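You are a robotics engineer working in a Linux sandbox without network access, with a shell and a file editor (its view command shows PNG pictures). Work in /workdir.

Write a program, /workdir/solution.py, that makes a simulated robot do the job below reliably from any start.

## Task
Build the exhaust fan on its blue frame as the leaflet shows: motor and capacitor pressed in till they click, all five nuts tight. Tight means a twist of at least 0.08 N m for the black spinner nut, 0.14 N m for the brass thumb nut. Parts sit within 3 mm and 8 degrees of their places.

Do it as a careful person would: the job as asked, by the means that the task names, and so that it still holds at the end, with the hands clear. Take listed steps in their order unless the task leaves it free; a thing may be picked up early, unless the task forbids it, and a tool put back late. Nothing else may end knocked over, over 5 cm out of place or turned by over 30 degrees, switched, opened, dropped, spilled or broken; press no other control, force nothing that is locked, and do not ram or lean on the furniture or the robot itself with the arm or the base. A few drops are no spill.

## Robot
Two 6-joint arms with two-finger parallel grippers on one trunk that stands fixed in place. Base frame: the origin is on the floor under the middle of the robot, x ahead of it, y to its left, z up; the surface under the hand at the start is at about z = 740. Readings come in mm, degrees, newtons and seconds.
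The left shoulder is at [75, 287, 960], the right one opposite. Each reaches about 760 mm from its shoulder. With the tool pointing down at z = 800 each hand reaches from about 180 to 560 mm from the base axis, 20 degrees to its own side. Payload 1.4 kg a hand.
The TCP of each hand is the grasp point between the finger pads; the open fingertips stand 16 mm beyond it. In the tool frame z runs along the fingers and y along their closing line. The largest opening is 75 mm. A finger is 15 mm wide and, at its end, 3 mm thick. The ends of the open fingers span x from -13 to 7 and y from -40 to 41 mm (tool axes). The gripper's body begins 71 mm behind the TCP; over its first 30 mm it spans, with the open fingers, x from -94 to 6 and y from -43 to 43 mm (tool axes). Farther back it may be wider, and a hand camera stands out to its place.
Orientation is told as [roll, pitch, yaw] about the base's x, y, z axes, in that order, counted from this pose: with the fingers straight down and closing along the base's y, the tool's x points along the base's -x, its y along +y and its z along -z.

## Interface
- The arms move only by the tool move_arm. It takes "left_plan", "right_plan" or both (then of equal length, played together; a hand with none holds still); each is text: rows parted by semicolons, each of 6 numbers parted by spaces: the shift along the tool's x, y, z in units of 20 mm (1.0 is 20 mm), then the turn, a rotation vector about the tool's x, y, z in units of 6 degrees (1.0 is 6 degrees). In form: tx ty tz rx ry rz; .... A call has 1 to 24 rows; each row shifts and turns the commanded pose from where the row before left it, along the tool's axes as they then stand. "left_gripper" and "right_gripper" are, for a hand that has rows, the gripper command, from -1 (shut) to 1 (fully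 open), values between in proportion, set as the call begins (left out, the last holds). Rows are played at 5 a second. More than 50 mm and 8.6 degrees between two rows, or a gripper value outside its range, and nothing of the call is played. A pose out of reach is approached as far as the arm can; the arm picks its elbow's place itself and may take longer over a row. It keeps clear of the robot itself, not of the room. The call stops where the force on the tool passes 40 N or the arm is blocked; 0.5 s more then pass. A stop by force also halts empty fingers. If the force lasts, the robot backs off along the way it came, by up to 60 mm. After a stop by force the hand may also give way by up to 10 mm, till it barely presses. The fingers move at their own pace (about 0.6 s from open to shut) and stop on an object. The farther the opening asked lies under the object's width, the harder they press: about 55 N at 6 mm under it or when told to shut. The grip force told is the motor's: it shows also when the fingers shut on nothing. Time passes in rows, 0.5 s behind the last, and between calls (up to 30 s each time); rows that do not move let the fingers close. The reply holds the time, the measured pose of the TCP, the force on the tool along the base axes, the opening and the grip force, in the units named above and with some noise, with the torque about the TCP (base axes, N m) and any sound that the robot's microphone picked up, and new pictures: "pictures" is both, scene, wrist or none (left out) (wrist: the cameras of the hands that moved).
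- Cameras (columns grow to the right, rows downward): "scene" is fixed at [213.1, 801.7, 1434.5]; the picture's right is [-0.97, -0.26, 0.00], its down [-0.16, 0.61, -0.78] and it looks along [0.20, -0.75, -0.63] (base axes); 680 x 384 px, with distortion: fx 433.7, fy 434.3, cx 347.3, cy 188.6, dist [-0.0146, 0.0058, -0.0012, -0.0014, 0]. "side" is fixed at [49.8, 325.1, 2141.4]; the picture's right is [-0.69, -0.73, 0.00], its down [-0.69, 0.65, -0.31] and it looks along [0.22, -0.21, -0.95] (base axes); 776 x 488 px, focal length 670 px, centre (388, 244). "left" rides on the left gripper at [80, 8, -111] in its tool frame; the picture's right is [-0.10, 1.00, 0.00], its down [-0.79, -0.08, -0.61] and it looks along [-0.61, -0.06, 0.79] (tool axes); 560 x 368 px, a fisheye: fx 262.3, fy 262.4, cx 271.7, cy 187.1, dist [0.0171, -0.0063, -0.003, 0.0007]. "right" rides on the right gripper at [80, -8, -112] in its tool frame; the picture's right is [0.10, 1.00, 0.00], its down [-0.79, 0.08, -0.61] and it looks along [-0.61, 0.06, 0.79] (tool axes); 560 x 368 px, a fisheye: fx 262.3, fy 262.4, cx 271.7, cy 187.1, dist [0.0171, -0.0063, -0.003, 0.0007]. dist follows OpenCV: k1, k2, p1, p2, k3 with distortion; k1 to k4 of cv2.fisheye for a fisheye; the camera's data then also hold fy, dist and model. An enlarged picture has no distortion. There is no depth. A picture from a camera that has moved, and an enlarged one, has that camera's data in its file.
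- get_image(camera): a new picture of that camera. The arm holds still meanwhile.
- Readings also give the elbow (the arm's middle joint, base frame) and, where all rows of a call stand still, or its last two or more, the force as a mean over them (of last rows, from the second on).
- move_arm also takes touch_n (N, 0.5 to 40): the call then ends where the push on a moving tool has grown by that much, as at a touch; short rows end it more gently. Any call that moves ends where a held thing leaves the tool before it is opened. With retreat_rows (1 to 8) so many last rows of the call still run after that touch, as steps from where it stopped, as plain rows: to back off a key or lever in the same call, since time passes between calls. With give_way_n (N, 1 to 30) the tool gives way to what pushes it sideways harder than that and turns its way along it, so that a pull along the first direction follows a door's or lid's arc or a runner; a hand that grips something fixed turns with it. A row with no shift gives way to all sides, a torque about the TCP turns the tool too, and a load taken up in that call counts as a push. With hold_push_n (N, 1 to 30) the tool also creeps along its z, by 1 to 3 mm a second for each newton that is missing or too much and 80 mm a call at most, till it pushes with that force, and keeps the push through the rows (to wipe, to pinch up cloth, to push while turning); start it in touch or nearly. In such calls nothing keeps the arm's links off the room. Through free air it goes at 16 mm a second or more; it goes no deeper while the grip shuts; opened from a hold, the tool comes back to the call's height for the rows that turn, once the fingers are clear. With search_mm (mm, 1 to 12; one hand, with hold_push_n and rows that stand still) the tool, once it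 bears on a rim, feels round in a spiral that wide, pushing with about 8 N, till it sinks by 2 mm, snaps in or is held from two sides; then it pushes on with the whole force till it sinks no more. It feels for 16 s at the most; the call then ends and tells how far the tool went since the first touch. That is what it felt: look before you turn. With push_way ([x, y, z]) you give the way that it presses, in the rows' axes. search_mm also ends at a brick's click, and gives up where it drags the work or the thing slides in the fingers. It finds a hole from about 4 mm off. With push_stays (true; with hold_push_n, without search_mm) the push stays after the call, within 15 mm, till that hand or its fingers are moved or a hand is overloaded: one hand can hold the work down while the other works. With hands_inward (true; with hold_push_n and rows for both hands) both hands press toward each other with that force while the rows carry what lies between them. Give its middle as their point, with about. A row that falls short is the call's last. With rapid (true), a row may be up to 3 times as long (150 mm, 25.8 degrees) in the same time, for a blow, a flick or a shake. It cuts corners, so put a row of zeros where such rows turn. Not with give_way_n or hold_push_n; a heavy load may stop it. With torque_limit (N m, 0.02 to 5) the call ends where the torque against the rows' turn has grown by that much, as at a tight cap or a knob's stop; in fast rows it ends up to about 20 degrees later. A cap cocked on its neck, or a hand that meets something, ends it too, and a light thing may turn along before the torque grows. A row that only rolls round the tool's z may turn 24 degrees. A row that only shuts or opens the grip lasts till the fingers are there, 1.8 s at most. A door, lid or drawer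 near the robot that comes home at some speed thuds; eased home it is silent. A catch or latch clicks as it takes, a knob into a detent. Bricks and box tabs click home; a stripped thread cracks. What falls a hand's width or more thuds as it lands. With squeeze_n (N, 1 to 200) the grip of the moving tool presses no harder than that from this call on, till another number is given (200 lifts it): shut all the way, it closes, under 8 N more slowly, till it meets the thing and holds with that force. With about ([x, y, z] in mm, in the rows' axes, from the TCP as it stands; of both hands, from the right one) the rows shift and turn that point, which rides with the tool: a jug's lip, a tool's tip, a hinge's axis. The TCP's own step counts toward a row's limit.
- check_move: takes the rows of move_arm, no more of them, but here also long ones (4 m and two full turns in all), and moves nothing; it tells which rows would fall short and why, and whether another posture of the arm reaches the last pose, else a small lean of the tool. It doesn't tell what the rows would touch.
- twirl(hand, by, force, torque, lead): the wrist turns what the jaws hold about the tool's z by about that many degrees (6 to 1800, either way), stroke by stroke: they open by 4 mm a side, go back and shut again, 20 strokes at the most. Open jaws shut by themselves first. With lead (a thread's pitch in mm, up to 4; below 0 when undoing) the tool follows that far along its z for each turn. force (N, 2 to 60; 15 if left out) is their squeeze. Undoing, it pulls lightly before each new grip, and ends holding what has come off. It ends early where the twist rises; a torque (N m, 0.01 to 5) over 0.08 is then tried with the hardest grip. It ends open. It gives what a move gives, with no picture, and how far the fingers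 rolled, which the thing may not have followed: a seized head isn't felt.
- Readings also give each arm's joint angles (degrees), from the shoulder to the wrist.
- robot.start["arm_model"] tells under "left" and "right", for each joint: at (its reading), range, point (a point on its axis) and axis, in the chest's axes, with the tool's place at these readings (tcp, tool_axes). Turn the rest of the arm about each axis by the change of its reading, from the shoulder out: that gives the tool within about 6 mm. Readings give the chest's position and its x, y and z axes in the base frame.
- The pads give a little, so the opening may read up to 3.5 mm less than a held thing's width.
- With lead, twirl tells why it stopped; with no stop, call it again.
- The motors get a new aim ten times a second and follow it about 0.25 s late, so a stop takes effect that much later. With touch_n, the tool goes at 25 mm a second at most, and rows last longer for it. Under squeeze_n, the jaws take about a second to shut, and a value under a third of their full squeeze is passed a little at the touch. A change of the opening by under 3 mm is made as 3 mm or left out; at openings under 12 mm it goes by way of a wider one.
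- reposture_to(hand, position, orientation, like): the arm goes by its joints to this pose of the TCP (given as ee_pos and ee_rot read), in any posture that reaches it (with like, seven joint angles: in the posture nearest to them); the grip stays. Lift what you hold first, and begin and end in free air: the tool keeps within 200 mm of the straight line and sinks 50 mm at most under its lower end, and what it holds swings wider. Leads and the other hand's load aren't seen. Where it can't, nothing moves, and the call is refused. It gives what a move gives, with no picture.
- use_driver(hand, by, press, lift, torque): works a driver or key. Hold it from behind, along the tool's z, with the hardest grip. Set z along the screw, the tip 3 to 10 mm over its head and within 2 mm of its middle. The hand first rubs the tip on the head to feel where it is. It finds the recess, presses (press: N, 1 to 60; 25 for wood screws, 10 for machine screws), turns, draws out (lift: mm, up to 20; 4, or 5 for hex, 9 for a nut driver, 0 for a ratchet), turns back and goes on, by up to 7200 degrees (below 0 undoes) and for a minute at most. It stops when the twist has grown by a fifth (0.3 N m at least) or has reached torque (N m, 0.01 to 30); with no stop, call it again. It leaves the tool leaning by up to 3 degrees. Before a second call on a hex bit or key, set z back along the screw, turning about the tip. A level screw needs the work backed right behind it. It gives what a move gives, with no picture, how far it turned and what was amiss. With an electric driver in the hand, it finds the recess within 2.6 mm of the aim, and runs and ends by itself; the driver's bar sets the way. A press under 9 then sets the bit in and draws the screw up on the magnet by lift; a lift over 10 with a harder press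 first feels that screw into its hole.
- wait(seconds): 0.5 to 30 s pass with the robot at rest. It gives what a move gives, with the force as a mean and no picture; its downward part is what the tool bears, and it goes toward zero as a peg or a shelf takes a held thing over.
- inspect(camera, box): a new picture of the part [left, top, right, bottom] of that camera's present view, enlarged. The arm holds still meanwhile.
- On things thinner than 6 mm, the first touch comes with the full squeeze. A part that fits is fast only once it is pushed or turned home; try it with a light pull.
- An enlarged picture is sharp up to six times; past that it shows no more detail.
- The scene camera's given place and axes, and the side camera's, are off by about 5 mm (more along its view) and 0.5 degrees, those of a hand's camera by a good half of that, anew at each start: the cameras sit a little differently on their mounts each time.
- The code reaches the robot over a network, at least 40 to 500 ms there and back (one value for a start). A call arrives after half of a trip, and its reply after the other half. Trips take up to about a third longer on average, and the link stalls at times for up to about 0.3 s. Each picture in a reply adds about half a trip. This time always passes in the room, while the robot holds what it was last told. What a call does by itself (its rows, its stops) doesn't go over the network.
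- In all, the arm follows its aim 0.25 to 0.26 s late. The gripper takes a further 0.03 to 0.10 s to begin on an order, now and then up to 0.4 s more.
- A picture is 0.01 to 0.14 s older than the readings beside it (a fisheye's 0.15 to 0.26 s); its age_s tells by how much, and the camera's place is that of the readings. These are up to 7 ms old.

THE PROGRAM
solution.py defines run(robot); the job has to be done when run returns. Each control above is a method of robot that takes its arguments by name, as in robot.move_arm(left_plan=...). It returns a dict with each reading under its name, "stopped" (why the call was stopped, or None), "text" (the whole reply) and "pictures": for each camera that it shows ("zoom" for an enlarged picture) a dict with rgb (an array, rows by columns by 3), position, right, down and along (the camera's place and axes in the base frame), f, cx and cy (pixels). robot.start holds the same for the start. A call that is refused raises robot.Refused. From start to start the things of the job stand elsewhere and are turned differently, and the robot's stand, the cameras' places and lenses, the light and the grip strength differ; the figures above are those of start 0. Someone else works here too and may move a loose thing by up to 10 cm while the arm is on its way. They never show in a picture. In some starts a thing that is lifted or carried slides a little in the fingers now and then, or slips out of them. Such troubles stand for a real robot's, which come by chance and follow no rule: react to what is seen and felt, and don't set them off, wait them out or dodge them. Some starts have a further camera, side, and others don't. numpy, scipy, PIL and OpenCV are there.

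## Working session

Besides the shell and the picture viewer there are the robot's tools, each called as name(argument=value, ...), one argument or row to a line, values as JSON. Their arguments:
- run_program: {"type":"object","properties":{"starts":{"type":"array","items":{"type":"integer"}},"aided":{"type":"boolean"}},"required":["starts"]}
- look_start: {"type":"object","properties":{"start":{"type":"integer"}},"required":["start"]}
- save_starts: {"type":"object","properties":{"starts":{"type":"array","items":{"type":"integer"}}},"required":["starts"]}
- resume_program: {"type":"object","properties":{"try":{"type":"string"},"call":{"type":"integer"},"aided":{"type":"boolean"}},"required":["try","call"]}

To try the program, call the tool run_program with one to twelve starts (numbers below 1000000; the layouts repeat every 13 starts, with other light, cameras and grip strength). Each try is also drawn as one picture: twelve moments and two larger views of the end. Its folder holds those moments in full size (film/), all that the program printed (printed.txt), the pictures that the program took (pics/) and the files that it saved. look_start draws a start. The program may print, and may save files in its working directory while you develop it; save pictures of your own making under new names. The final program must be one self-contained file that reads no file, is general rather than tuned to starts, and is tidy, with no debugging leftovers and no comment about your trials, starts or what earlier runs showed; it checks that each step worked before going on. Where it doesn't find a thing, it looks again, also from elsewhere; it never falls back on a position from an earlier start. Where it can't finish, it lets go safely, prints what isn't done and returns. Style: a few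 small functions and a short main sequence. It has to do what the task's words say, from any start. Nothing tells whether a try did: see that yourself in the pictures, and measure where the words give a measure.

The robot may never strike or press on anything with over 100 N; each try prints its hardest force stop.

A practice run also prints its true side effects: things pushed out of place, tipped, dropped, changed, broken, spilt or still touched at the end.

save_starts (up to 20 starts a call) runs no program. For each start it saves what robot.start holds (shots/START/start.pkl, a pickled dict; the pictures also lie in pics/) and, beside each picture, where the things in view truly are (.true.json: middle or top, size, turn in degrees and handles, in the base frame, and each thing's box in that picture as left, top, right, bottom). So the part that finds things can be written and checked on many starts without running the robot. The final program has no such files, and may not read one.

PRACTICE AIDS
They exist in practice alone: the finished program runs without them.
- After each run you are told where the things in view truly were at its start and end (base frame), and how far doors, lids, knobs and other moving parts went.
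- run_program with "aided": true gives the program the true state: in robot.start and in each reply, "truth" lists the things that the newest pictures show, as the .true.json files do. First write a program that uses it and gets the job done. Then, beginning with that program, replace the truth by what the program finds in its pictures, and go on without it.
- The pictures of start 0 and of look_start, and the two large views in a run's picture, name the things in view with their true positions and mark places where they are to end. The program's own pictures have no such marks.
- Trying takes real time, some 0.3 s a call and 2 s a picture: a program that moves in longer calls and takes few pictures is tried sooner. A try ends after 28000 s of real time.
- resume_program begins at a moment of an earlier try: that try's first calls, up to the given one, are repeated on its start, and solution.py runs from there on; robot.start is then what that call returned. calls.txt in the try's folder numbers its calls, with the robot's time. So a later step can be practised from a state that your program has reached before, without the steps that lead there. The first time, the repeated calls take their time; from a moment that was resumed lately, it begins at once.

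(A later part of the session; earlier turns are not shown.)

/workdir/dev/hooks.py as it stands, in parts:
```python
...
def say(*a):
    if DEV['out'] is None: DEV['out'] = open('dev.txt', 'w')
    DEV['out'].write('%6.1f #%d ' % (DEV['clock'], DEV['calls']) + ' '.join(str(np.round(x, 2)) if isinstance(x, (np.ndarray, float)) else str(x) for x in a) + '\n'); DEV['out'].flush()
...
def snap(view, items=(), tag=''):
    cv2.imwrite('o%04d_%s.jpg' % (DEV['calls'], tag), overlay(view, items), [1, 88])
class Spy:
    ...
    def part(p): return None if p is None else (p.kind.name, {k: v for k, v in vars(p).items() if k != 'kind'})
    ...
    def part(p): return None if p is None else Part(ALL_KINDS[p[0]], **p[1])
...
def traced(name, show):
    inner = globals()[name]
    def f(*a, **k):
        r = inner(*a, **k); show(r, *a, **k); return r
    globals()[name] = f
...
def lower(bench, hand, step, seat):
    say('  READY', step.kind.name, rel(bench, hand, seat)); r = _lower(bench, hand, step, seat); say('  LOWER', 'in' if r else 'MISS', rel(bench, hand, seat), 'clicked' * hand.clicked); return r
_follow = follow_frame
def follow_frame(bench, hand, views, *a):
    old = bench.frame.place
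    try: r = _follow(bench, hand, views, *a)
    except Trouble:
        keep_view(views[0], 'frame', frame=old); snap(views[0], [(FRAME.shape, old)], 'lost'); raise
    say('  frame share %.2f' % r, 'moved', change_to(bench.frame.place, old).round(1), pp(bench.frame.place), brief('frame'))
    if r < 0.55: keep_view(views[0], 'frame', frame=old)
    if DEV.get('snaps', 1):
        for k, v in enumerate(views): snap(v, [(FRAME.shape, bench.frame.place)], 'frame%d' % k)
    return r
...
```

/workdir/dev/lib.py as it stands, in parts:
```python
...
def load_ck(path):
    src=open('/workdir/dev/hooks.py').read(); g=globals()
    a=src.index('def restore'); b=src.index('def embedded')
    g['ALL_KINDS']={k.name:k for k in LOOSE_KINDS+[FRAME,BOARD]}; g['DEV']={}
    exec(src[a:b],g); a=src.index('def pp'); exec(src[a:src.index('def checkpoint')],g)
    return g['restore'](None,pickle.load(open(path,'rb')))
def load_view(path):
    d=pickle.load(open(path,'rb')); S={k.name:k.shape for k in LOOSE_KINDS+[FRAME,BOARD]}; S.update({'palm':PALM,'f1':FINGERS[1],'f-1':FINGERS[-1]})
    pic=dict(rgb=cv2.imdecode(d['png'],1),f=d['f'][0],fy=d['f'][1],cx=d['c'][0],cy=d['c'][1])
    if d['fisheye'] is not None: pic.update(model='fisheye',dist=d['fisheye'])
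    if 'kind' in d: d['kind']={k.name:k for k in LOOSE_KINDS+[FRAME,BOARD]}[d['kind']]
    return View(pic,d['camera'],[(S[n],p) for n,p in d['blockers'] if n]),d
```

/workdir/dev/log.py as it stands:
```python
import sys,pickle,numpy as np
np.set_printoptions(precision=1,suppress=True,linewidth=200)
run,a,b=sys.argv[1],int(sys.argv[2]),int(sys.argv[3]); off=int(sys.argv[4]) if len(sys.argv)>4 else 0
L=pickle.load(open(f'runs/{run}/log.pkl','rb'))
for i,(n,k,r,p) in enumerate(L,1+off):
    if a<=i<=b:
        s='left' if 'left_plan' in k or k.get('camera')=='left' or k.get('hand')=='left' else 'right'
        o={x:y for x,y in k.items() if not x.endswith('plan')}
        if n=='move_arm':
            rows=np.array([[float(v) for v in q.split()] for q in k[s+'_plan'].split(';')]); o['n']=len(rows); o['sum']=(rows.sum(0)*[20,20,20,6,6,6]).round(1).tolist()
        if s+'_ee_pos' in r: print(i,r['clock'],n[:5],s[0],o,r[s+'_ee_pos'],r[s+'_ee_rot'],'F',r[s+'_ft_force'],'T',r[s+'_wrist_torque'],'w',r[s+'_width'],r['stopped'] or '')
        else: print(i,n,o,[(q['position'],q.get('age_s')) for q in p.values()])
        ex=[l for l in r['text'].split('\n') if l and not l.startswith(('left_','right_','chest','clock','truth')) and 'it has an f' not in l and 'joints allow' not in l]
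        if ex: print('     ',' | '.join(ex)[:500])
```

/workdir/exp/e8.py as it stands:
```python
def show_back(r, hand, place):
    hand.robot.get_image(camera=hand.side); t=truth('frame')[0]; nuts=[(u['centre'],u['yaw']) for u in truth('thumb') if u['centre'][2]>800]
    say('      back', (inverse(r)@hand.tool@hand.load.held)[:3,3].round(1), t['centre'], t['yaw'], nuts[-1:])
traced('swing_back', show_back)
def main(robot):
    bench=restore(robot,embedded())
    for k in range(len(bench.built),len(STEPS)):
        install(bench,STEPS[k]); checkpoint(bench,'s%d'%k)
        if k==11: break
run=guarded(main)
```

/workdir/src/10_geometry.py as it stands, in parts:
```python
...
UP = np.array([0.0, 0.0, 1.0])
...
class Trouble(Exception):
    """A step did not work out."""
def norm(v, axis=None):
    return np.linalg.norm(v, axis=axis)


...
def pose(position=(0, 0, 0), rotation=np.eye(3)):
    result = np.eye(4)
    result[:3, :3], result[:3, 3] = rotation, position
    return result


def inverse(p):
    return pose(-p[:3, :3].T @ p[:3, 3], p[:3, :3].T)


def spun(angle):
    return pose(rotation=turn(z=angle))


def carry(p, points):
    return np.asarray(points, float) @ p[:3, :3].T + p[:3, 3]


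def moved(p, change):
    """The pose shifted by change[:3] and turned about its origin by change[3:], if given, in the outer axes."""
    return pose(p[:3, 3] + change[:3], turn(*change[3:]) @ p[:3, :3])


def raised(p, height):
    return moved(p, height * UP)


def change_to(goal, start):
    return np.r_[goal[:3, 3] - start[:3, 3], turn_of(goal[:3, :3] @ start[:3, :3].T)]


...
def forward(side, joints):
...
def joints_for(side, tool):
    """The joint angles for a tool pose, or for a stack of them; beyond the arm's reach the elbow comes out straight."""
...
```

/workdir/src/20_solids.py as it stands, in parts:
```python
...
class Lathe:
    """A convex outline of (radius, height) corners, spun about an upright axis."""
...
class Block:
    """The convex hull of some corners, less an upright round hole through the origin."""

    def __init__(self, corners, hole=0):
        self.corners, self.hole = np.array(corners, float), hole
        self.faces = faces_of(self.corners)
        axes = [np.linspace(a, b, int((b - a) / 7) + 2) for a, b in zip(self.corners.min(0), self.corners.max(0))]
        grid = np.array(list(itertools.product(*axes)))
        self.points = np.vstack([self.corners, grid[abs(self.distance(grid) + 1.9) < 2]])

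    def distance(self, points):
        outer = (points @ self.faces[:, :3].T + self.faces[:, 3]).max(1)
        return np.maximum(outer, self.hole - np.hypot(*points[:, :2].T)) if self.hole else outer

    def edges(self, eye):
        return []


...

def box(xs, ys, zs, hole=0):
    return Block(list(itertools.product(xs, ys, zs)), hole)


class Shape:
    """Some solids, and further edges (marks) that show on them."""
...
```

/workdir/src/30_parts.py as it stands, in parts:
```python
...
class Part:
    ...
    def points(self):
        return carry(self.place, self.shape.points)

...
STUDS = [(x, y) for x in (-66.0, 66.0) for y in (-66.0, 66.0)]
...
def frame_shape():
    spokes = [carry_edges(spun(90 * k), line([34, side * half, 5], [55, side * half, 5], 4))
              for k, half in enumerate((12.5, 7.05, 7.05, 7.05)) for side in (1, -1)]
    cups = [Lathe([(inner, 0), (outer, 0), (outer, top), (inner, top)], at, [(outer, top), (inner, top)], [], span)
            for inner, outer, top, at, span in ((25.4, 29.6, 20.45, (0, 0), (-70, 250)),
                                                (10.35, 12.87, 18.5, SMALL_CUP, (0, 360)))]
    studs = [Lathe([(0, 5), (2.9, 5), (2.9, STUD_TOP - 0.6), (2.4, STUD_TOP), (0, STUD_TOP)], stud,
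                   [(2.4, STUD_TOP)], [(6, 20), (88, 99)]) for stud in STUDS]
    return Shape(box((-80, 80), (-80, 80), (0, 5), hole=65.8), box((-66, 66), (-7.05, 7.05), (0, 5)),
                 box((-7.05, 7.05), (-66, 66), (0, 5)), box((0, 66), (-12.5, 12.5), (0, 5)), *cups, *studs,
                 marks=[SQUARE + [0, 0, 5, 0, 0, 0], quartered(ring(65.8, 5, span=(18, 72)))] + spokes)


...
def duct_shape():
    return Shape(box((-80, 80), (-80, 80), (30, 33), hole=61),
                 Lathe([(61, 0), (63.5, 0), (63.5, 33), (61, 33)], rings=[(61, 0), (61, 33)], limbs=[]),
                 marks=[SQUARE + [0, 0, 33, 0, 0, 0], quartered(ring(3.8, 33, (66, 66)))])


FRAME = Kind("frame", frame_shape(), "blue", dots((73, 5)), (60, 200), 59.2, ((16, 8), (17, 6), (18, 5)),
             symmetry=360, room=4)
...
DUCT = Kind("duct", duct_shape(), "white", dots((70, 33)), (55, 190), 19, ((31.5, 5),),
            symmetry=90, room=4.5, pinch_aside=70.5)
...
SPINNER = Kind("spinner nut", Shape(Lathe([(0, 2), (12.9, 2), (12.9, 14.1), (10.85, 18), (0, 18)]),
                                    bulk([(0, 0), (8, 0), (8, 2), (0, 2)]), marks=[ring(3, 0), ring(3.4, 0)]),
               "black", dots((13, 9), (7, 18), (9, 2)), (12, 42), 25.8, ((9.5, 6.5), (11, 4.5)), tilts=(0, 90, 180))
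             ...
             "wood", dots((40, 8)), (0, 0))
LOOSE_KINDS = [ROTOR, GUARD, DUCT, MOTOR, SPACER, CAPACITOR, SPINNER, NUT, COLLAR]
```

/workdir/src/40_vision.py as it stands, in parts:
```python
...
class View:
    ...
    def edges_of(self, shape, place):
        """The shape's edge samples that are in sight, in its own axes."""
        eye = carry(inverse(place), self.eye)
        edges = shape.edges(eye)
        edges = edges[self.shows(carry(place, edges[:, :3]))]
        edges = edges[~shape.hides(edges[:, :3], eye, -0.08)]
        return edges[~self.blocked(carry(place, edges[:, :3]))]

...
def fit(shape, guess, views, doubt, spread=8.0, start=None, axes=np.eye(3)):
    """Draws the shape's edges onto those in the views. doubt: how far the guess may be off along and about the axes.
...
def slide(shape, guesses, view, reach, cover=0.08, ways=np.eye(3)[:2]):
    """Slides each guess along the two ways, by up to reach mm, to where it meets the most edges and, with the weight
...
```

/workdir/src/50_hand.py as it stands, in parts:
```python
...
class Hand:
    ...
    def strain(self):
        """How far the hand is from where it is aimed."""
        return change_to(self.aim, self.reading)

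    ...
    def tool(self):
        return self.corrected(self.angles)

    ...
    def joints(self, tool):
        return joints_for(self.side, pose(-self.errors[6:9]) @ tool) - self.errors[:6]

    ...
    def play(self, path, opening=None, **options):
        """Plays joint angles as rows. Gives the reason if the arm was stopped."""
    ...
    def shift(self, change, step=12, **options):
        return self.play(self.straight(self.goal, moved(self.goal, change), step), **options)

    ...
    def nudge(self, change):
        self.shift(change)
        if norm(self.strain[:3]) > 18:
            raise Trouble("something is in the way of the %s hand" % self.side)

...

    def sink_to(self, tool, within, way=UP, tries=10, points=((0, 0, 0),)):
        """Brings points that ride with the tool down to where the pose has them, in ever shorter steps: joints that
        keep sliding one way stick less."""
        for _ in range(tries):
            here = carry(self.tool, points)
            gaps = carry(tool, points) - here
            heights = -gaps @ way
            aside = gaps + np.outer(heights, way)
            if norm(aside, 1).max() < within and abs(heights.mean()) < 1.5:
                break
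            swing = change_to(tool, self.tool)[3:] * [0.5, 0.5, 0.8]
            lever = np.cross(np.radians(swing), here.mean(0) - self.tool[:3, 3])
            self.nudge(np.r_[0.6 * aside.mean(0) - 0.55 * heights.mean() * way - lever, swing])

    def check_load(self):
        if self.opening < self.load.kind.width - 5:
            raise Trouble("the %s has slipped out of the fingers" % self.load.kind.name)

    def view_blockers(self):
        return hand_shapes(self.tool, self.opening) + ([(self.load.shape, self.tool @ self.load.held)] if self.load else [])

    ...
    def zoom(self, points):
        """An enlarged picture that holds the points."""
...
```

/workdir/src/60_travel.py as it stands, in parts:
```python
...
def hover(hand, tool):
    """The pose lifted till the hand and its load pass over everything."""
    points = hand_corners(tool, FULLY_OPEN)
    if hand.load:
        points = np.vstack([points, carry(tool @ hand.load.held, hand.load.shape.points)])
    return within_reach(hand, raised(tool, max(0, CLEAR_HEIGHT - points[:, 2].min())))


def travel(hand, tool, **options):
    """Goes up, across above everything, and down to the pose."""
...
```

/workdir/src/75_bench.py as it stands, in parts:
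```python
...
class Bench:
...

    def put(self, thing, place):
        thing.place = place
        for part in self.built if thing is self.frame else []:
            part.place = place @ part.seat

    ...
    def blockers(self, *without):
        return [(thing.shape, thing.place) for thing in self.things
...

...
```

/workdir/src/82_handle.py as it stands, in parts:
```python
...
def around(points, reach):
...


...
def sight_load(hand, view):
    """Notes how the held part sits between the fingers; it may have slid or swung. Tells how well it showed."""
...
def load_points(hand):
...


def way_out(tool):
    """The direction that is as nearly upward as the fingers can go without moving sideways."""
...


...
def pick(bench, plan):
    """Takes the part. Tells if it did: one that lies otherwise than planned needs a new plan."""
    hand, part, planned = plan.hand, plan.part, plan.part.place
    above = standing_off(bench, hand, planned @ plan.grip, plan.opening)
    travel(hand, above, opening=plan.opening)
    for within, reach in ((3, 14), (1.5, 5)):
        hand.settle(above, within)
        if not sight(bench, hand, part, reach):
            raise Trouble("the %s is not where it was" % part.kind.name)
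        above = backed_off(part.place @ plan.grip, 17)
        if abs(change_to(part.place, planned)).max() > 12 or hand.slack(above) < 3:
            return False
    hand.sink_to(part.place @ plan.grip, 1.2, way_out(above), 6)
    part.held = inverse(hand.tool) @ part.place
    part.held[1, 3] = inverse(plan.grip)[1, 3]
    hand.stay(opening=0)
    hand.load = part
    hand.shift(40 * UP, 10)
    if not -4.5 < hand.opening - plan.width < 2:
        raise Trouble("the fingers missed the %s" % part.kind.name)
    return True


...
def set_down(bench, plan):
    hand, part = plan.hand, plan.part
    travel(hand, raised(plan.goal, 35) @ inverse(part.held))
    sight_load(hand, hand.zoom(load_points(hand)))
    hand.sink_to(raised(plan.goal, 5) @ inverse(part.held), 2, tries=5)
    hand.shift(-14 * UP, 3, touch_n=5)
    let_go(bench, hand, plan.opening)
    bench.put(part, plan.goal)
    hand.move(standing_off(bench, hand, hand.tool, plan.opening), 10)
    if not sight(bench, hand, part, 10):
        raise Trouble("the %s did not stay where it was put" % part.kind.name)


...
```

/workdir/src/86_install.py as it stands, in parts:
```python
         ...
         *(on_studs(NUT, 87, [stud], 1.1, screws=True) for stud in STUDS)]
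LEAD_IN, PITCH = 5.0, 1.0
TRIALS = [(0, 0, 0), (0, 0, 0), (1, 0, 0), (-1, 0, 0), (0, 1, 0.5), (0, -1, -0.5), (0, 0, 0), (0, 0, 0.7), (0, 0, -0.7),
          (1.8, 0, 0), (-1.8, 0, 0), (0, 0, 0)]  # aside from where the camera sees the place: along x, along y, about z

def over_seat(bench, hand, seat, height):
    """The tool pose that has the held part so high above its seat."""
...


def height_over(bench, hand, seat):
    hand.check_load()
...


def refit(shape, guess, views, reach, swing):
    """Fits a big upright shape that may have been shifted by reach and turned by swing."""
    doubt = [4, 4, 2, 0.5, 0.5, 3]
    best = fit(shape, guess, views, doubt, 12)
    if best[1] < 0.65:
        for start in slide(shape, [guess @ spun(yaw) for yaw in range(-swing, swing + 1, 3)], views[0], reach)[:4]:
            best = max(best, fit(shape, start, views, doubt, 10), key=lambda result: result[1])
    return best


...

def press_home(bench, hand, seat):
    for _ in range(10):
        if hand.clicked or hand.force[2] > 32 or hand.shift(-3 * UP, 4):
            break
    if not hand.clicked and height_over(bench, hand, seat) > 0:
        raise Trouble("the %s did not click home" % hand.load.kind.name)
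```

run_program(
  starts=[0],
  aided=true,
)

```text
start 0: the program ran to its end; ended at 143 s after 73 calls; force stops 0; side effects: none; picture: runs/031_start0/film.png
truly, at the start (base frame, mm): blue exhaust fan frame middle [466.0, 63.0, 791.0], turned -93.0 degrees; yellow shaft collar middle [451.0, -110.0, 746.0], turned -125.0 degrees; small red rotor middle [282.0, 52.0, 755.0], turned -121.0 degrees; cream duct ring middle [375.0, 307.0, 756.0], turned -96.0 degrees; small black guard middle [557.0, 255.0, 759.0], turned 178.0 degrees; long spacer middle [368.0, -85.0, 786.0], turned 90.0 degrees; long spacer middle [368.0, -135.0, 786.0], turned 90.0 degrees; long spacer middle [368.0, -185.0, 786.0], turned 90.0 degrees; long spacer middle [368.0, -235.0, 786.0], turned 90.0 degrees; small grey motor middle [569.0, -94.0, 762.0], turned -175.0 degrees; small round capacitor middle [447.0, -293.0, 750.0], turned -71.0 degrees; black spinner nut middle [346.0, -288.0, 749.0], turned -7.0 degrees; brass thumb nut middle [238.0, -323.0, 747.0], turned 77.0 degrees; brass thumb nut middle [490.0, -210.0, 747.0], turned 107.0 degrees; brass thumb nut middle [286.0, -319.0, 747.0], turned -39.0 degrees; brass thumb nut middle [213.0, -138.0, 747.0], turned -171.0 degrees
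truly, at the end (base frame, mm): blue exhaust fan frame middle [466.0, 63.0, 791.0], turned -93.0 degrees; yellow shaft collar middle [451.0, -110.0, 746.0], turned -125.0 degrees; small red rotor middle [282.0, 52.0, 755.0], turned -121.0 degrees; cream duct ring middle [375.0, 307.0, 756.0], turned -96.0 degrees; small black guard middle [557.0, 255.0, 759.0], turned 178.0 degrees; long spacer middle [368.0, -85.0, 786.0], turned 90.0 degrees; long spacer middle [368.0, -135.0, 786.0], turned 90.0 degrees; long spacer middle [368.0, -185.0, 786.0], turned 90.0 degrees; long spacer middle [368.0, -235.0, 786.0], turned 90.0 degrees; small grey motor middle [569.0, -94.0, 762.0], turned -175.0 degrees; small round capacitor middle [447.0, -293.0, 750.0], turned -71.0 degrees; black spinner nut middle [346.0, -288.0, 749.0], turned -7.0 degrees; brass thumb nut middle [238.0, -323.0, 747.0], turned 77.0 degrees; brass thumb nut middle [490.0, -210.0, 747.0], turned 107.0 degrees; brass thumb nut middle [286.0, -319.0, 747.0], turned -39.0 degrees; brass thumb nut middle [213.0, -138.0, 747.0], turned -171.0 degrees
```

```bash
cd /workdir && cut -c8-200 runs/031_start0/dev.txt
```

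```text
#9 slow mean [-1.03  0.45  2.02] sd [0.37 0.73 0.8 ] q mean [-0.    0.08 -0.57  0.7   0.3   0.31] q sd [0.04 0.09 0.24 0.09 0.   0.04]
#16 mid mean [-0.7   0.57  0.32] sd [0.41 0.47 0.64] q mean [-0.02  0.04 -0.14  0.14  0.3   0.21] q sd [0.04 0.05 0.23 0.13 0.   0.02]
#23 fast mean [-0.85  0.42  0.3 ] sd [0.5  0.61 0.45] q mean [-0.01  0.1  -0.22  0.27  0.28  0.24] q sd [0.06 0.04 0.15 0.11 0.04 0.03]
#30 one mean [0.53 1.72 0.57] sd [0.22 0.53 0.32] q mean [-0.02  0.21 -0.54  0.14  0.23  0.21] q sd [0.05 0.05 0.13 0.07 0.05 0.04]
#37 ease mean [0.33 1.03 0.08] sd [0.39 0.52 0.38] q mean [-0.07  0.31 -0.57  0.29  0.25  0.22] q sd [0.08 0.08 0.15 0.12 0.05 0.03]
#45 slow mean [1.35 1.38 1.25] sd [0.56 0.43 0.8 ] q mean [ 0.03  0.4  -0.81  0.54  0.16 -0.19] q sd [0.08 0.14 0.19 0.27 0.04 0.03]
#52 mid mean [1.03 1.45 1.43] sd [0.3  0.29 0.25] q mean [ 0.07  0.27 -0.69  0.48  0.16 -0.18] q sd [0.05 0.06 0.09 0.1  0.03 0.04]
#59 fast mean [0.38 1.67 1.57] sd [0.6  0.29 0.41] q mean [ 0.18  0.15 -0.57  0.46  0.13 -0.09] q sd [0.06 0.05 0.15 0.12 0.03 0.03]
#66 one mean [0.63 2.12 1.95] sd [0.45 0.35 0.42] q mean [ 0.22  0.08 -0.58  0.4   0.14 -0.06] q sd [0.03 0.07 0.12 0.04 0.03 0.03]
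#73 ease mean [0.2  1.75 0.9 ] sd [0.37 0.35 0.72] q mean [ 0.2   0.19 -0.45  0.3   0.13 -0.02] q sd [0.06 0.16 0.07 0.07 0.01 0.05]
#73 END pics 0 real 60 cpu 1
```

```bash
cd /workdir
python3 - <<'EOF'
p='/workdir/src/20_solids.py'; s=open(p).read()
s=s.replace('''    """The convex hull of some corners, less an upright round hole through the origin."""

    def __init__(self, corners, hole=0):
        self.corners, self.hole = np.array(corners, float), hole
''','''    """The convex hull of some corners, less some upright round holes (x, y, radius)."""

    def __init__(self, corners, holes=()):
        self.corners, self.holes = np.array(corners, float), holes
''')
s=s.replace('''        return np.maximum(outer, self.hole - np.hypot(*points[:, :2].T)) if self.hole else outer
''','''        return np.max([outer] + [radius - norm(points[:, :2] - (x, y), 1) for x, y, radius in self.holes], 0)
''')
s=s.replace('''def box(xs, ys, zs, hole=0):
    return Block(list(itertools.product(xs, ys, zs)), hole)''','''def box(xs, ys, zs, holes=()):
    return Block(list(itertools.product(xs, ys, zs)), holes)''')
open(p,'w').write(s)

p='/workdir/src/30_parts.py'; s=open(p).read()
s=s.replace("box((-80, 80), (-80, 80), (0, 5), hole=65.8)","box((-80, 80), (-80, 80), (0, 5), [(0, 0, 65.8)])")
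s=s.replace("box((-80, 80), (-80, 80), (30, 33), hole=61)","box((-80, 80), (-80, 80), (30, 33), [(0, 0, 61)] + [(*stud, 3.8) for stud in STUDS])")
s=s.replace('''LOOSE_KINDS = [''','''FRAME_WITH_SPINNER = Shape(*FRAME.shape.solids, Lathe([(0, 88), (12.9, 88), (12.9, 100.1), (10.85, 104), (0, 104)]),
                           marks=FRAME.shape.marks)
LOOSE_KINDS = [''')
open(p,'w').write(s)

p='/workdir/src/50_hand.py'; s=open(p).read()
a=s.index('    def sink_to'); b=s.index('    def check_load')
s=s[:a]+'''    def sink_to(self, tool, within, way=UP, tries=6):
        """Comes down to the pose in ever shorter steps: joints that keep sliding one way stick less."""
        for _ in range(tries):
            change = change_to(tool, self.tool)
            height = -change[:3] @ way
            aside = change[:3] + height * way
            if norm(aside) < within and abs(height) < 1.5:
                break
            self.nudge(np.r_[0.6 * aside - 0.55 * height * way, 0.5 * change[3:]])

'''+s[b:]
open(p,'w').write(s)

p='/workdir/src/75_bench.py'; s=open(p).read()
s=s.replace('''    def put(self, thing, place):''','''    def built_in(self, kind):
        return next((part for part in self.built if part.kind is kind), None)

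    def put(self, thing, place):''')
open(p,'w').write(s)

p='/workdir/src/82_handle.py'; s=open(p).read()
s=s.replace("1.2, way_out(above), 6)","1.2, way_out(above))").replace("2, tries=5)","2)")
open(p,'w').write(s)

p='/workdir/src/86_install.py'; s=open(p).read()
a=s.index('def refit'); b=s.index('def press_home')
s=s[:a]+'''def refit(shape, guess, views, reach, swing, doubt):
    """Fits a big upright shape that may have been shifted by reach and turned by swing."""
    best = fit(shape, guess, views, doubt, 12)
    if best[1] < 0.65:
        for start in slide(shape, [guess @ spun(yaw) for yaw in range(-swing, swing + 1, 3)], views[0], reach)[:4]:
            best = max(best, fit(shape, start, views, doubt, 10), key=lambda result: result[1])
    return best


def follow_frame(bench, hand, views, reach=10, swing=9):
    """Notes the frame's pose; once the duct hides most of it, by way of the duct. Tells how well it showed."""
    def unhide(*things):
        for view in views:
            view.blockers = hand.view_blockers() + bench.blockers(*things)

    frame, spinner, duct = bench.frame, bench.built_in(SPINNER), bench.built_in(DUCT)
    shape, doubt = FRAME_WITH_SPINNER if spinner else FRAME.shape, [4, 4, 2, 0.5, 0.5, 3]
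    if duct:
        unhide(frame, duct)
        place, share = refit(DUCT.shape, duct.place, views, reach, swing, doubt)
        bench.put(frame, place @ inverse(duct.seat) if share > 0.4 else frame.place)
        unhide(frame)
        place = fit(FRAME.shape, frame.place, views, [1.5, 1.5, 0.15, 0.05, 0.05, 0.7], 9)[0]
    else:
        unhide(frame, spinner)
        if len(views[0].edges_of(FRAME.shape, frame.place)) < 90:  # too little of it shows to tell height and turn
            doubt, swing = [3, 3, 0.4, 0.15, 0.15, 0.25], 0
        place, share = refit(shape, frame.place, views, reach, swing, doubt)
    if share < 0.4:
        raise Trouble("the frame is not where it was")
    bench.put(frame, place)
    return share


def sight_work(bench, hand, step):
    """Looks at the held part and its place together, and notes the poses of both."""
    hand.check_load()
    whole = hand.zoom(bench.frame.points[::5])
    close = hand.zoom(np.vstack([load_points(hand), around(carry(bench.frame.place, step.guides), 6)]))
    sight_load(hand, close)
    follow_frame(bench, hand, [whole, close])


def run_in(hand, tool, height, trail):
    """Comes steadily down to the pose from a height above it. Every joint is made to slide the same way each time,
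    so that it trails its aim by about the same angle."""
    path = np.array([hand.joints(raised(tool, up)) for up in np.linspace(height, 0, int(height / 2.2) + 1)])
    path = np.vstack([path[0], path]) + trail
    path[:3] += np.outer([1, 1, 0.4], WIND_UP)
    hand.play(path)
    hand.check_load()


def rehearse(hand, tool, trails):
    """Runs in to a pose in free air, and adds to the list by how much the joints trailed."""
    trail = np.mean(trails[-4:], 0) if trails else joints_for(hand.side, hand.aim) - hand.angles
    run_in(hand, tool, 8, trail)
    trails.append(trail + hand.joints(tool) - hand.angles)


def lower(bench, hand, step, seat):
    """Lowers the held part along its guides. Tells if it went in as far as a light push takes it."""
    for _ in range(3):
        if not step.stall + 2 < height_over(bench, hand, seat) < step.entry - 3:
            break
        hand.shift((step.stall - 2.5 - height_over(bench, hand, seat)) * UP, 5, touch_n=13)
    return height_over(bench, hand, seat) < step.stall + 2


def insert(bench, hand, step, seat):
    """Puts the held part onto its guides; after a miss it looks again and aims a little aside."""
    def at(gap):
        return over_seat(bench, hand, seat, step.entry + gap)

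    if step.kind.pinch_aside:  # the part is so wide that it has to be held aside for a sight of the frame
        travel(hand, hover(hand, at(30) @ pose(hand.load.held[:3, 3] * [0, 1.4, 0])))
        follow_frame(bench, hand, [hand.zoom(bench.frame.points[::5])])
    travel(hand, at(28))
    sight_work(bench, hand, step)
    trails = []
    rehearse(hand, at(13), trails)
    for x, y, z in TRIALS:
        rehearse(hand, at(13), trails)
        sight_work(bench, hand, step)
        aside = np.r_[hand.tool[:2, :2] @ (x, y), 0, 0, 0, z * (len(step.guides) > 1)] * step.leeway
        run_in(hand, moved(at(-6.5) @ hand.load.held, aside) @ inverse(hand.load.held), 22, np.mean(trails[-4:], 0))
        if lower(bench, hand, step, seat):
            return
        hand.shift((step.entry + 13 - height_over(bench, hand, seat) - hand.strain[2]) * UP, 6)
    raise Trouble("the %s does not go in" % step.kind.name)


'''+s[b:]
s=s.replace('''LEAD_IN, PITCH = 5.0, 1.0
''','''LEAD_IN, PITCH = 5.0, 1.0
WIND_UP = np.array([0.5, 0, 0, 0, -1.1, 1.4])  # the joints that a descent hardly moves start it from this far aside
''')
open(p,'w').write(s)

p='/workdir/dev/hooks.py'; s=open(p).read()
s=s.replace("say('  READY', step.kind.name,","say('  RAN IN', step.kind.name, 'entry', step.entry,")
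s+='''traced('rehearse', lambda r, hand, tool, trails: say('  rehearse off', change_to(hand.tool, tool).round(1), 'trail', trails[-1]))
'''
s=s.replace("snap(v, [(FRAME.shape, bench.frame.place)], 'frame%d' % k)","snap(v, [(FRAME_WITH_SPINNER if bench.built_in(SPINNER) else FRAME.shape, bench.frame.place)], 'frame%d' % k)")
open(p,'w').write(s)
EOF
python3 - <<'EOF'
exec(open('/workdir/dev/lib.py').read())
q=np.array([30,35,90,50,0,0.])
for j in (0,4): d=np.zeros(6); d[j]=WIND_UP[j]; print(j,change_to(forward('right',q+d),forward('right',q)))
b=load_ck('runs/030_start0/ck_561_s8.pkl')
v,d=load_view('runs/030_start0/v0605_frame.pkl'); print(len(v.edges_of(FRAME.shape,d['frame'])))
EOF
dev/build.sh exp/e8.py runs/028_start0/ck_520_s7.pkl
```

```text
0 [-1.69  2.89  0.   -0.    0.    0.5 ]
4 [ 1.59 -2.77  0.03 -0.95 -0.55 -0.1 ]
33
1839 solution.py
```

resume_program(
  try="028_start0",
  call=520,
  aided=true,
)

```text
start 0: the program ran to its end; ended at 831 s after 48 calls; force stops 0; side effects: none; picture: runs/032_start0/film.png
truly, at the start (base frame, mm): blue exhaust fan frame middle [466.0, 63.0, 791.0], turned -93.0 degrees; yellow shaft collar middle [451.0, -110.0, 746.0], turned -125.0 degrees; small red rotor middle [282.0, 52.0, 755.0], turned -121.0 degrees; cream duct ring middle [375.0, 307.0, 756.0], turned -96.0 degrees; small black guard middle [557.0, 255.0, 759.0], turned 178.0 degrees; long spacer middle [368.0, -85.0, 786.0], turned 90.0 degrees; long spacer middle [368.0, -135.0, 786.0], turned 90.0 degrees; long spacer middle [368.0, -185.0, 786.0], turned 90.0 degrees; long spacer middle [368.0, -235.0, 786.0], turned 90.0 degrees; small grey motor middle [569.0, -94.0, 762.0], turned -175.0 degrees; small round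 capacitor middle [447.0, -293.0, 750.0], turned -71.0 degrees; black spinner nut middle [346.0, -288.0, 749.0], turned -7.0 degrees; brass thumb nut middle [238.0, -323.0, 747.0], turned 77.0 degrees; brass thumb nut middle [490.0, -210.0, 747.0], turned 107.0 degrees; brass thumb nut middle [286.0, -319.0, 747.0], turned -39.0 degrees; brass thumb nut middle [213.0, -138.0, 747.0], turned -171.0 degrees
truly, at the end (base frame, mm): blue exhaust fan frame middle [299.0, 54.0, 791.0], turned -5.0 degrees; small red rotor middle [299.0, 56.0, 812.0], turned 33.0 degrees; cream duct ring middle [381.0, 377.0, 756.0], turned -93.0 degrees; small black guard middle [557.0, 255.0, 759.0], turned 178.0 degrees; long spacer middle [227.0, -6.0, 784.0], turned 64.0 degrees; long spacer middle [239.0, 126.0, 784.0], turned 74.0 degrees; long spacer middle [359.0, -18.0, 784.0], turned 66.0 degrees; long spacer middle [371.0, 114.0, 784.0], turned 74.0 degrees; small grey motor middle [299.0, 49.0, 792.0], turned -5.0 degrees; small round capacitor middle [352.0, 49.0, 767.0], turned -143.0 degrees; black spinner nut middle [299.0, 54.0, 836.0], turned 35.0 degrees; brass thumb nut middle [238.0, -323.0, 747.0], turned 77.0 degrees; brass thumb nut middle [490.0, -210.0, 747.0], turned 107.0 degrees; brass thumb nut middle [286.0, -319.0, 747.0], turned -39.0 degrees; brass thumb nut middle [213.0, -138.0, 747.0], turned -171.0 degrees; brown spares box left lid wing middle [286.0, -483.0, 741.0], turned to 0.0 degrees (shut 90.0, open 0.0)
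truly, parts that move: brown spares box lid flap turns from 90 (shut) to 0 (open) degrees: 0 at the start, 0 to 0 on the way, 0 at the end; brown spares box left lid wing turns from 90 (shut) to 0 (open) degrees: 0 at the start, 0 to 0 on the way, 0 at the end
pped on its way: stopped in row 6 (left hand): the held thing left the tool; the commanded pose is now the measured one
```

```bash
cd /workdir && grep -vE "sink " runs/032_start0/dev.txt | cut -c1-200 | grep -v "^  " | tail -22; python3 dev/log.py 032_start0 565 568 520 | cut -c1-250
```

```text
 781.0 #530   examine spacer mark 0.54 [362.9 -242.7 753.5|t0.7 b49 y90.6] moved [ 0.3 -1.6  5.5 -0.4  0.   0.5]
 787.3 #536   picked spacer width 12.8 force [-2.   3.2 -3.3] held [42.26 -0.   55.56] nominal [41.14 -0.   55.33]
 793.0 #540   load share 0.62 held [43.15 -0.35 54.78] [ -57.62    9.64 -150.56] width 12.8
 793.0 #540   frame share 0.72 moved [-0.5  1.2 -3.1  0.   0.1 -0.1] [292.0 57.2 737.6|t0.4 b34 y-5.2] [([299.0, 54.0, 791.0], -5.0, 0)]
 795.6 #541   rehearse off [-0.7 -1.3  0.6 -0.6 -0.5 -1. ] trail [-0.11  0.06  0.85 -2.47 -0.27 -0.52]
 797.4 #542   rehearse off [-0.5 -1.5  0.9 -0.6  0.  -0. ] trail [-0.11  0.2   0.67 -2.2   0.32 -0.42]
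 798.5 #545   load share 0.82 held [43.55 -0.35 52.43] [ -56.9     9.99 -150.91] width 12.8
 798.5 #545   frame share 0.76 moved [-1.1 -2.3 -0.1 -0.  -0.1 -0.3] [290.9 54.9 737.5|t0.4 b41 y-5.5] [([299.0, 54.0, 791.0], -5.0, 0)]
 802.1 #546   RAN IN spacer entry 95.1 rel [ 0.4  0.  89.9] [-0.2  0.4  0.2] F [-3.3  1.3  1.1] strain [ 3.8 -2.3 -4.1] w 12.8
 806.7 #547   LOWER in rel [-3.3 -0.4  0.2] [-0.4  1.5  0.4] F [-5.7  1.6 10.7] strain [ 4.8 -0.2 -7.1] w 12.8 
 811.3 #552   frame share 0.78 moved [ 1.1 -0.4  0.1  0.  -0.2  0.1] [292.1 54.5 737.6|t0.3 b68 y-5.4] [([299.0, 54.0, 791.0], -5.0, 0)]
 811.3 #552 INSTALLED spacer [([227.0, -6.0, 784.0], 64.0, 0), ([239.0, 126.0, 784.0], 74.0, 0), ([359.0, -18.0, 784.0], 66.0, 0), ([371.0, 114.0, 784.0], 74.0, 0), ([299.0, 54.0, 791.0], -5.0, 0)]
 811.3 #552 CHECKPOINT s8
 811.3 #552 PLAN duct left final [369.7 309.2 740.0|t0.0 b-0 y-96.0] -> [292.1 54.8 788.6|t0.3 b68 y-95.4] w 19.0 lean 0 -> 0 j [ 12.  35. 106.  38.  -1.  18.] [-32.  22. 112.  44.  -1. -26.]
 819.1 #557   examine duct mark 0.99 [363.9 311.4 736.9|t1.1 b-54 y-96.6] moved [-5.8  2.2 -3.1  0.9  0.7 -0.6]
 822.4 #561   examine duct mark 0.99 [364.2 311.0 737.2|t1.2 b-59 y-96.5] moved [ 0.3 -0.4 -4.1  0.1 -0.   0.1]
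 828.6 #567   picked duct width 18.2 force [ 1.   0.5 -4.8] held [  0.02 -70.5   42.73] nominal [  0.  -70.5  42.8]
 830.9 #568 STOPPED move_arm stopped in row 6 (left hand): the held thing left the tool; the commanded pose is now the measured one
 830.9 #568 Traceback (most recent call last):
<run_path>.Trouble: the left arm was stopped on its way: stopped in row 6 (left hand): the held thing left the tool; the commanded pose is now the measured one

 830.9 #568 END pics 9 real 48 cpu 3
565 825.9 move_ l {'n': 1, 'sum': [0.3, -0.2, 0.8, -0.0, 0.0, 0.2]} [382.7, 380.9, 781.6] [0.4, -1.3, -7.1] F [1.3, 0.3, 1.4] T [-0.05, 0.02, 0.03] w 27.8 
566 826.9 move_ l {'left_gripper': -1.0, 'n': 1, 'sum': [0.0, 0.0, 0.0, 0.0, 0.0, 0.0]} [383.1, 380.2, 781.3] [0.5, -1.3, -7.3] F [2.2, 0.5, 1.6] T [-0.25, 0.12, 0.08] w 18.2 
567 828.6 move_ l {'n': 6, 'sum': [-0.9, 0.1, -40.4, -0.0, 0.0, -0.0]} [384.4, 380.7, 817.6] [0.9, -1.5, -7.4] F [1.0, 0.5, -4.8] T [0.01, -0.05, 0.03] w 18.2 
568 830.9 move_ l {'n': 18, 'sum': [66.9, -363.1, -108.3, 2.6, 1.9, -1.8]} [381.2, 373.0, 925.8] [0.4, -0.1, -7.1] F [0.4, 0.1, 0.6] T [-0.01, 0.0, 0.0] w 0.0 stopped in row 6 (left hand): the held thing left the tool; the commanded pose is now the m
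      stopped in row 6 (left hand): the held thing left the tool; the commanded pose is now the measured one
```

resume_program(
  try="028_start0",
  call=520,
  aided=true,
)

```text
start 0: the program ran to its end; ended at 906 s after 103 calls; force stops 0; side effects: none; picture: runs/033_start0/film.png
truly, at the start (base frame, mm): blue exhaust fan frame middle [466.0, 63.0, 791.0], turned -93.0 degrees; yellow shaft collar middle [451.0, -110.0, 746.0], turned -125.0 degrees; small red rotor middle [282.0, 52.0, 755.0], turned -121.0 degrees; cream duct ring middle [375.0, 307.0, 756.0], turned -96.0 degrees; small black guard middle [557.0, 255.0, 759.0], turned 178.0 degrees; long spacer middle [368.0, -85.0, 786.0], turned 90.0 degrees; long spacer middle [368.0, -135.0, 786.0], turned 90.0 degrees; long spacer middle [368.0, -185.0, 786.0], turned 90.0 degrees; long spacer middle [368.0, -235.0, 786.0], turned 90.0 degrees; small grey motor middle [569.0, -94.0, 762.0], turned -175.0 degrees; small round capacitor middle [447.0, -293.0, 750.0], turned -71.0 degrees; black spinner nut middle [346.0, -288.0, 749.0], turned -7.0 degrees; brass thumb nut middle [238.0, -323.0, 747.0], turned 77.0 degrees; brass thumb nut middle [490.0, -210.0, 747.0], turned 107.0 degrees; brass thumb nut middle [286.0, -319.0, 747.0], turned -39.0 degrees; brass thumb nut middle [213.0, -138.0, 747.0], turned -171.0 degrees
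truly, at the end (base frame, mm): blue exhaust fan frame middle [299.0, 54.0, 791.0], turned -5.0 degrees; small red rotor middle [299.0, 56.0, 812.0], turned 33.0 degrees; cream duct ring middle [298.0, 55.0, 809.0], turned -95.0 degrees; small black guard middle [299.0, 55.0, 845.0], turned 85.0 degrees; long spacer middle [228.0, -6.0, 784.0], turned 64.0 degrees; long spacer middle [239.0, 126.0, 784.0], turned 74.0 degrees; long spacer middle [359.0, -18.0, 784.0], turned 66.0 degrees; small grey motor middle [299.0, 49.0, 792.0], turned -5.0 degrees; small round capacitor middle [352.0, 49.0, 767.0], turned -143.0 degrees; black spinner nut middle [299.0, 54.0, 836.0], turned 35.0 degrees; brass thumb nut middle [238.0, -323.0, 747.0], turned 77.0 degrees; brass thumb nut middle [490.0, -210.0, 747.0], turned 107.0 degrees; brass thumb nut middle [286.0, -319.0, 747.0], turned -39.0 degrees; brass thumb nut middle [213.0, -138.0, 747.0], turned -171.0 degrees; peg board middle [323.0, -160.0, 752.0], turned -90.0 degrees; brown spares box lid flap middle [383.0, -388.0, 741.0], turned to 0.0 degrees (shut 90.0, open 0.0)
truly, parts that move: brown spares box lid flap turns from 90 (shut) to 0 (open) degrees: 0 at the start, 0 to 0 on the way, 0 at the end; brown spares box left lid wing turns from 90 (shut) to 0 (open) degrees: 0 at the start, 0 to 0 on the way, 0 at the end; brown spares box lid turns from 90 (shut) to 0 (open) degrees: 0 at the start, 0 to 0 on the way, 0 at the end

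    raise Trouble("the %s is not where it was" % part.kind.name)
<run_path>.Trouble: the thumb nut is not where it was
```

```bash
cd /workdir && ls && wc -l src/*.py dev/*.py
```

```text
__pycache__
dev
exp
pics
runs
shots
solution.py
src
start0
v
   115 src/10_geometry.py
   131 src/20_solids.py
   161 src/30_parts.py
   197 src/40_vision.py
    96 src/45_recognise.py
   187 src/50_hand.py
    61 src/60_travel.py
    89 src/70_calibrate.py
    74 src/75_bench.py
   162 src/78_plan.py
   172 src/82_handle.py
   149 src/86_install.py
    92 src/88_screw.py
    98 dev/base0.py
    31 dev/calfit.py
    44 dev/dims.py
    47 dev/fingerfit.py
   142 dev/hooks.py
    25 dev/joints.py
    33 dev/layouts.py
    33 dev/lib.py
    14 dev/log.py
    12 dev/mont.py
    14 dev/t1.py
    12 dev/t2.py
     8 dev/t3.py
    19 dev/t4.py
    27 dev/t5.py
    10 dev/t6.py
     7 dev/t7.py
   110 dev/trk0.py
  2372 total
```

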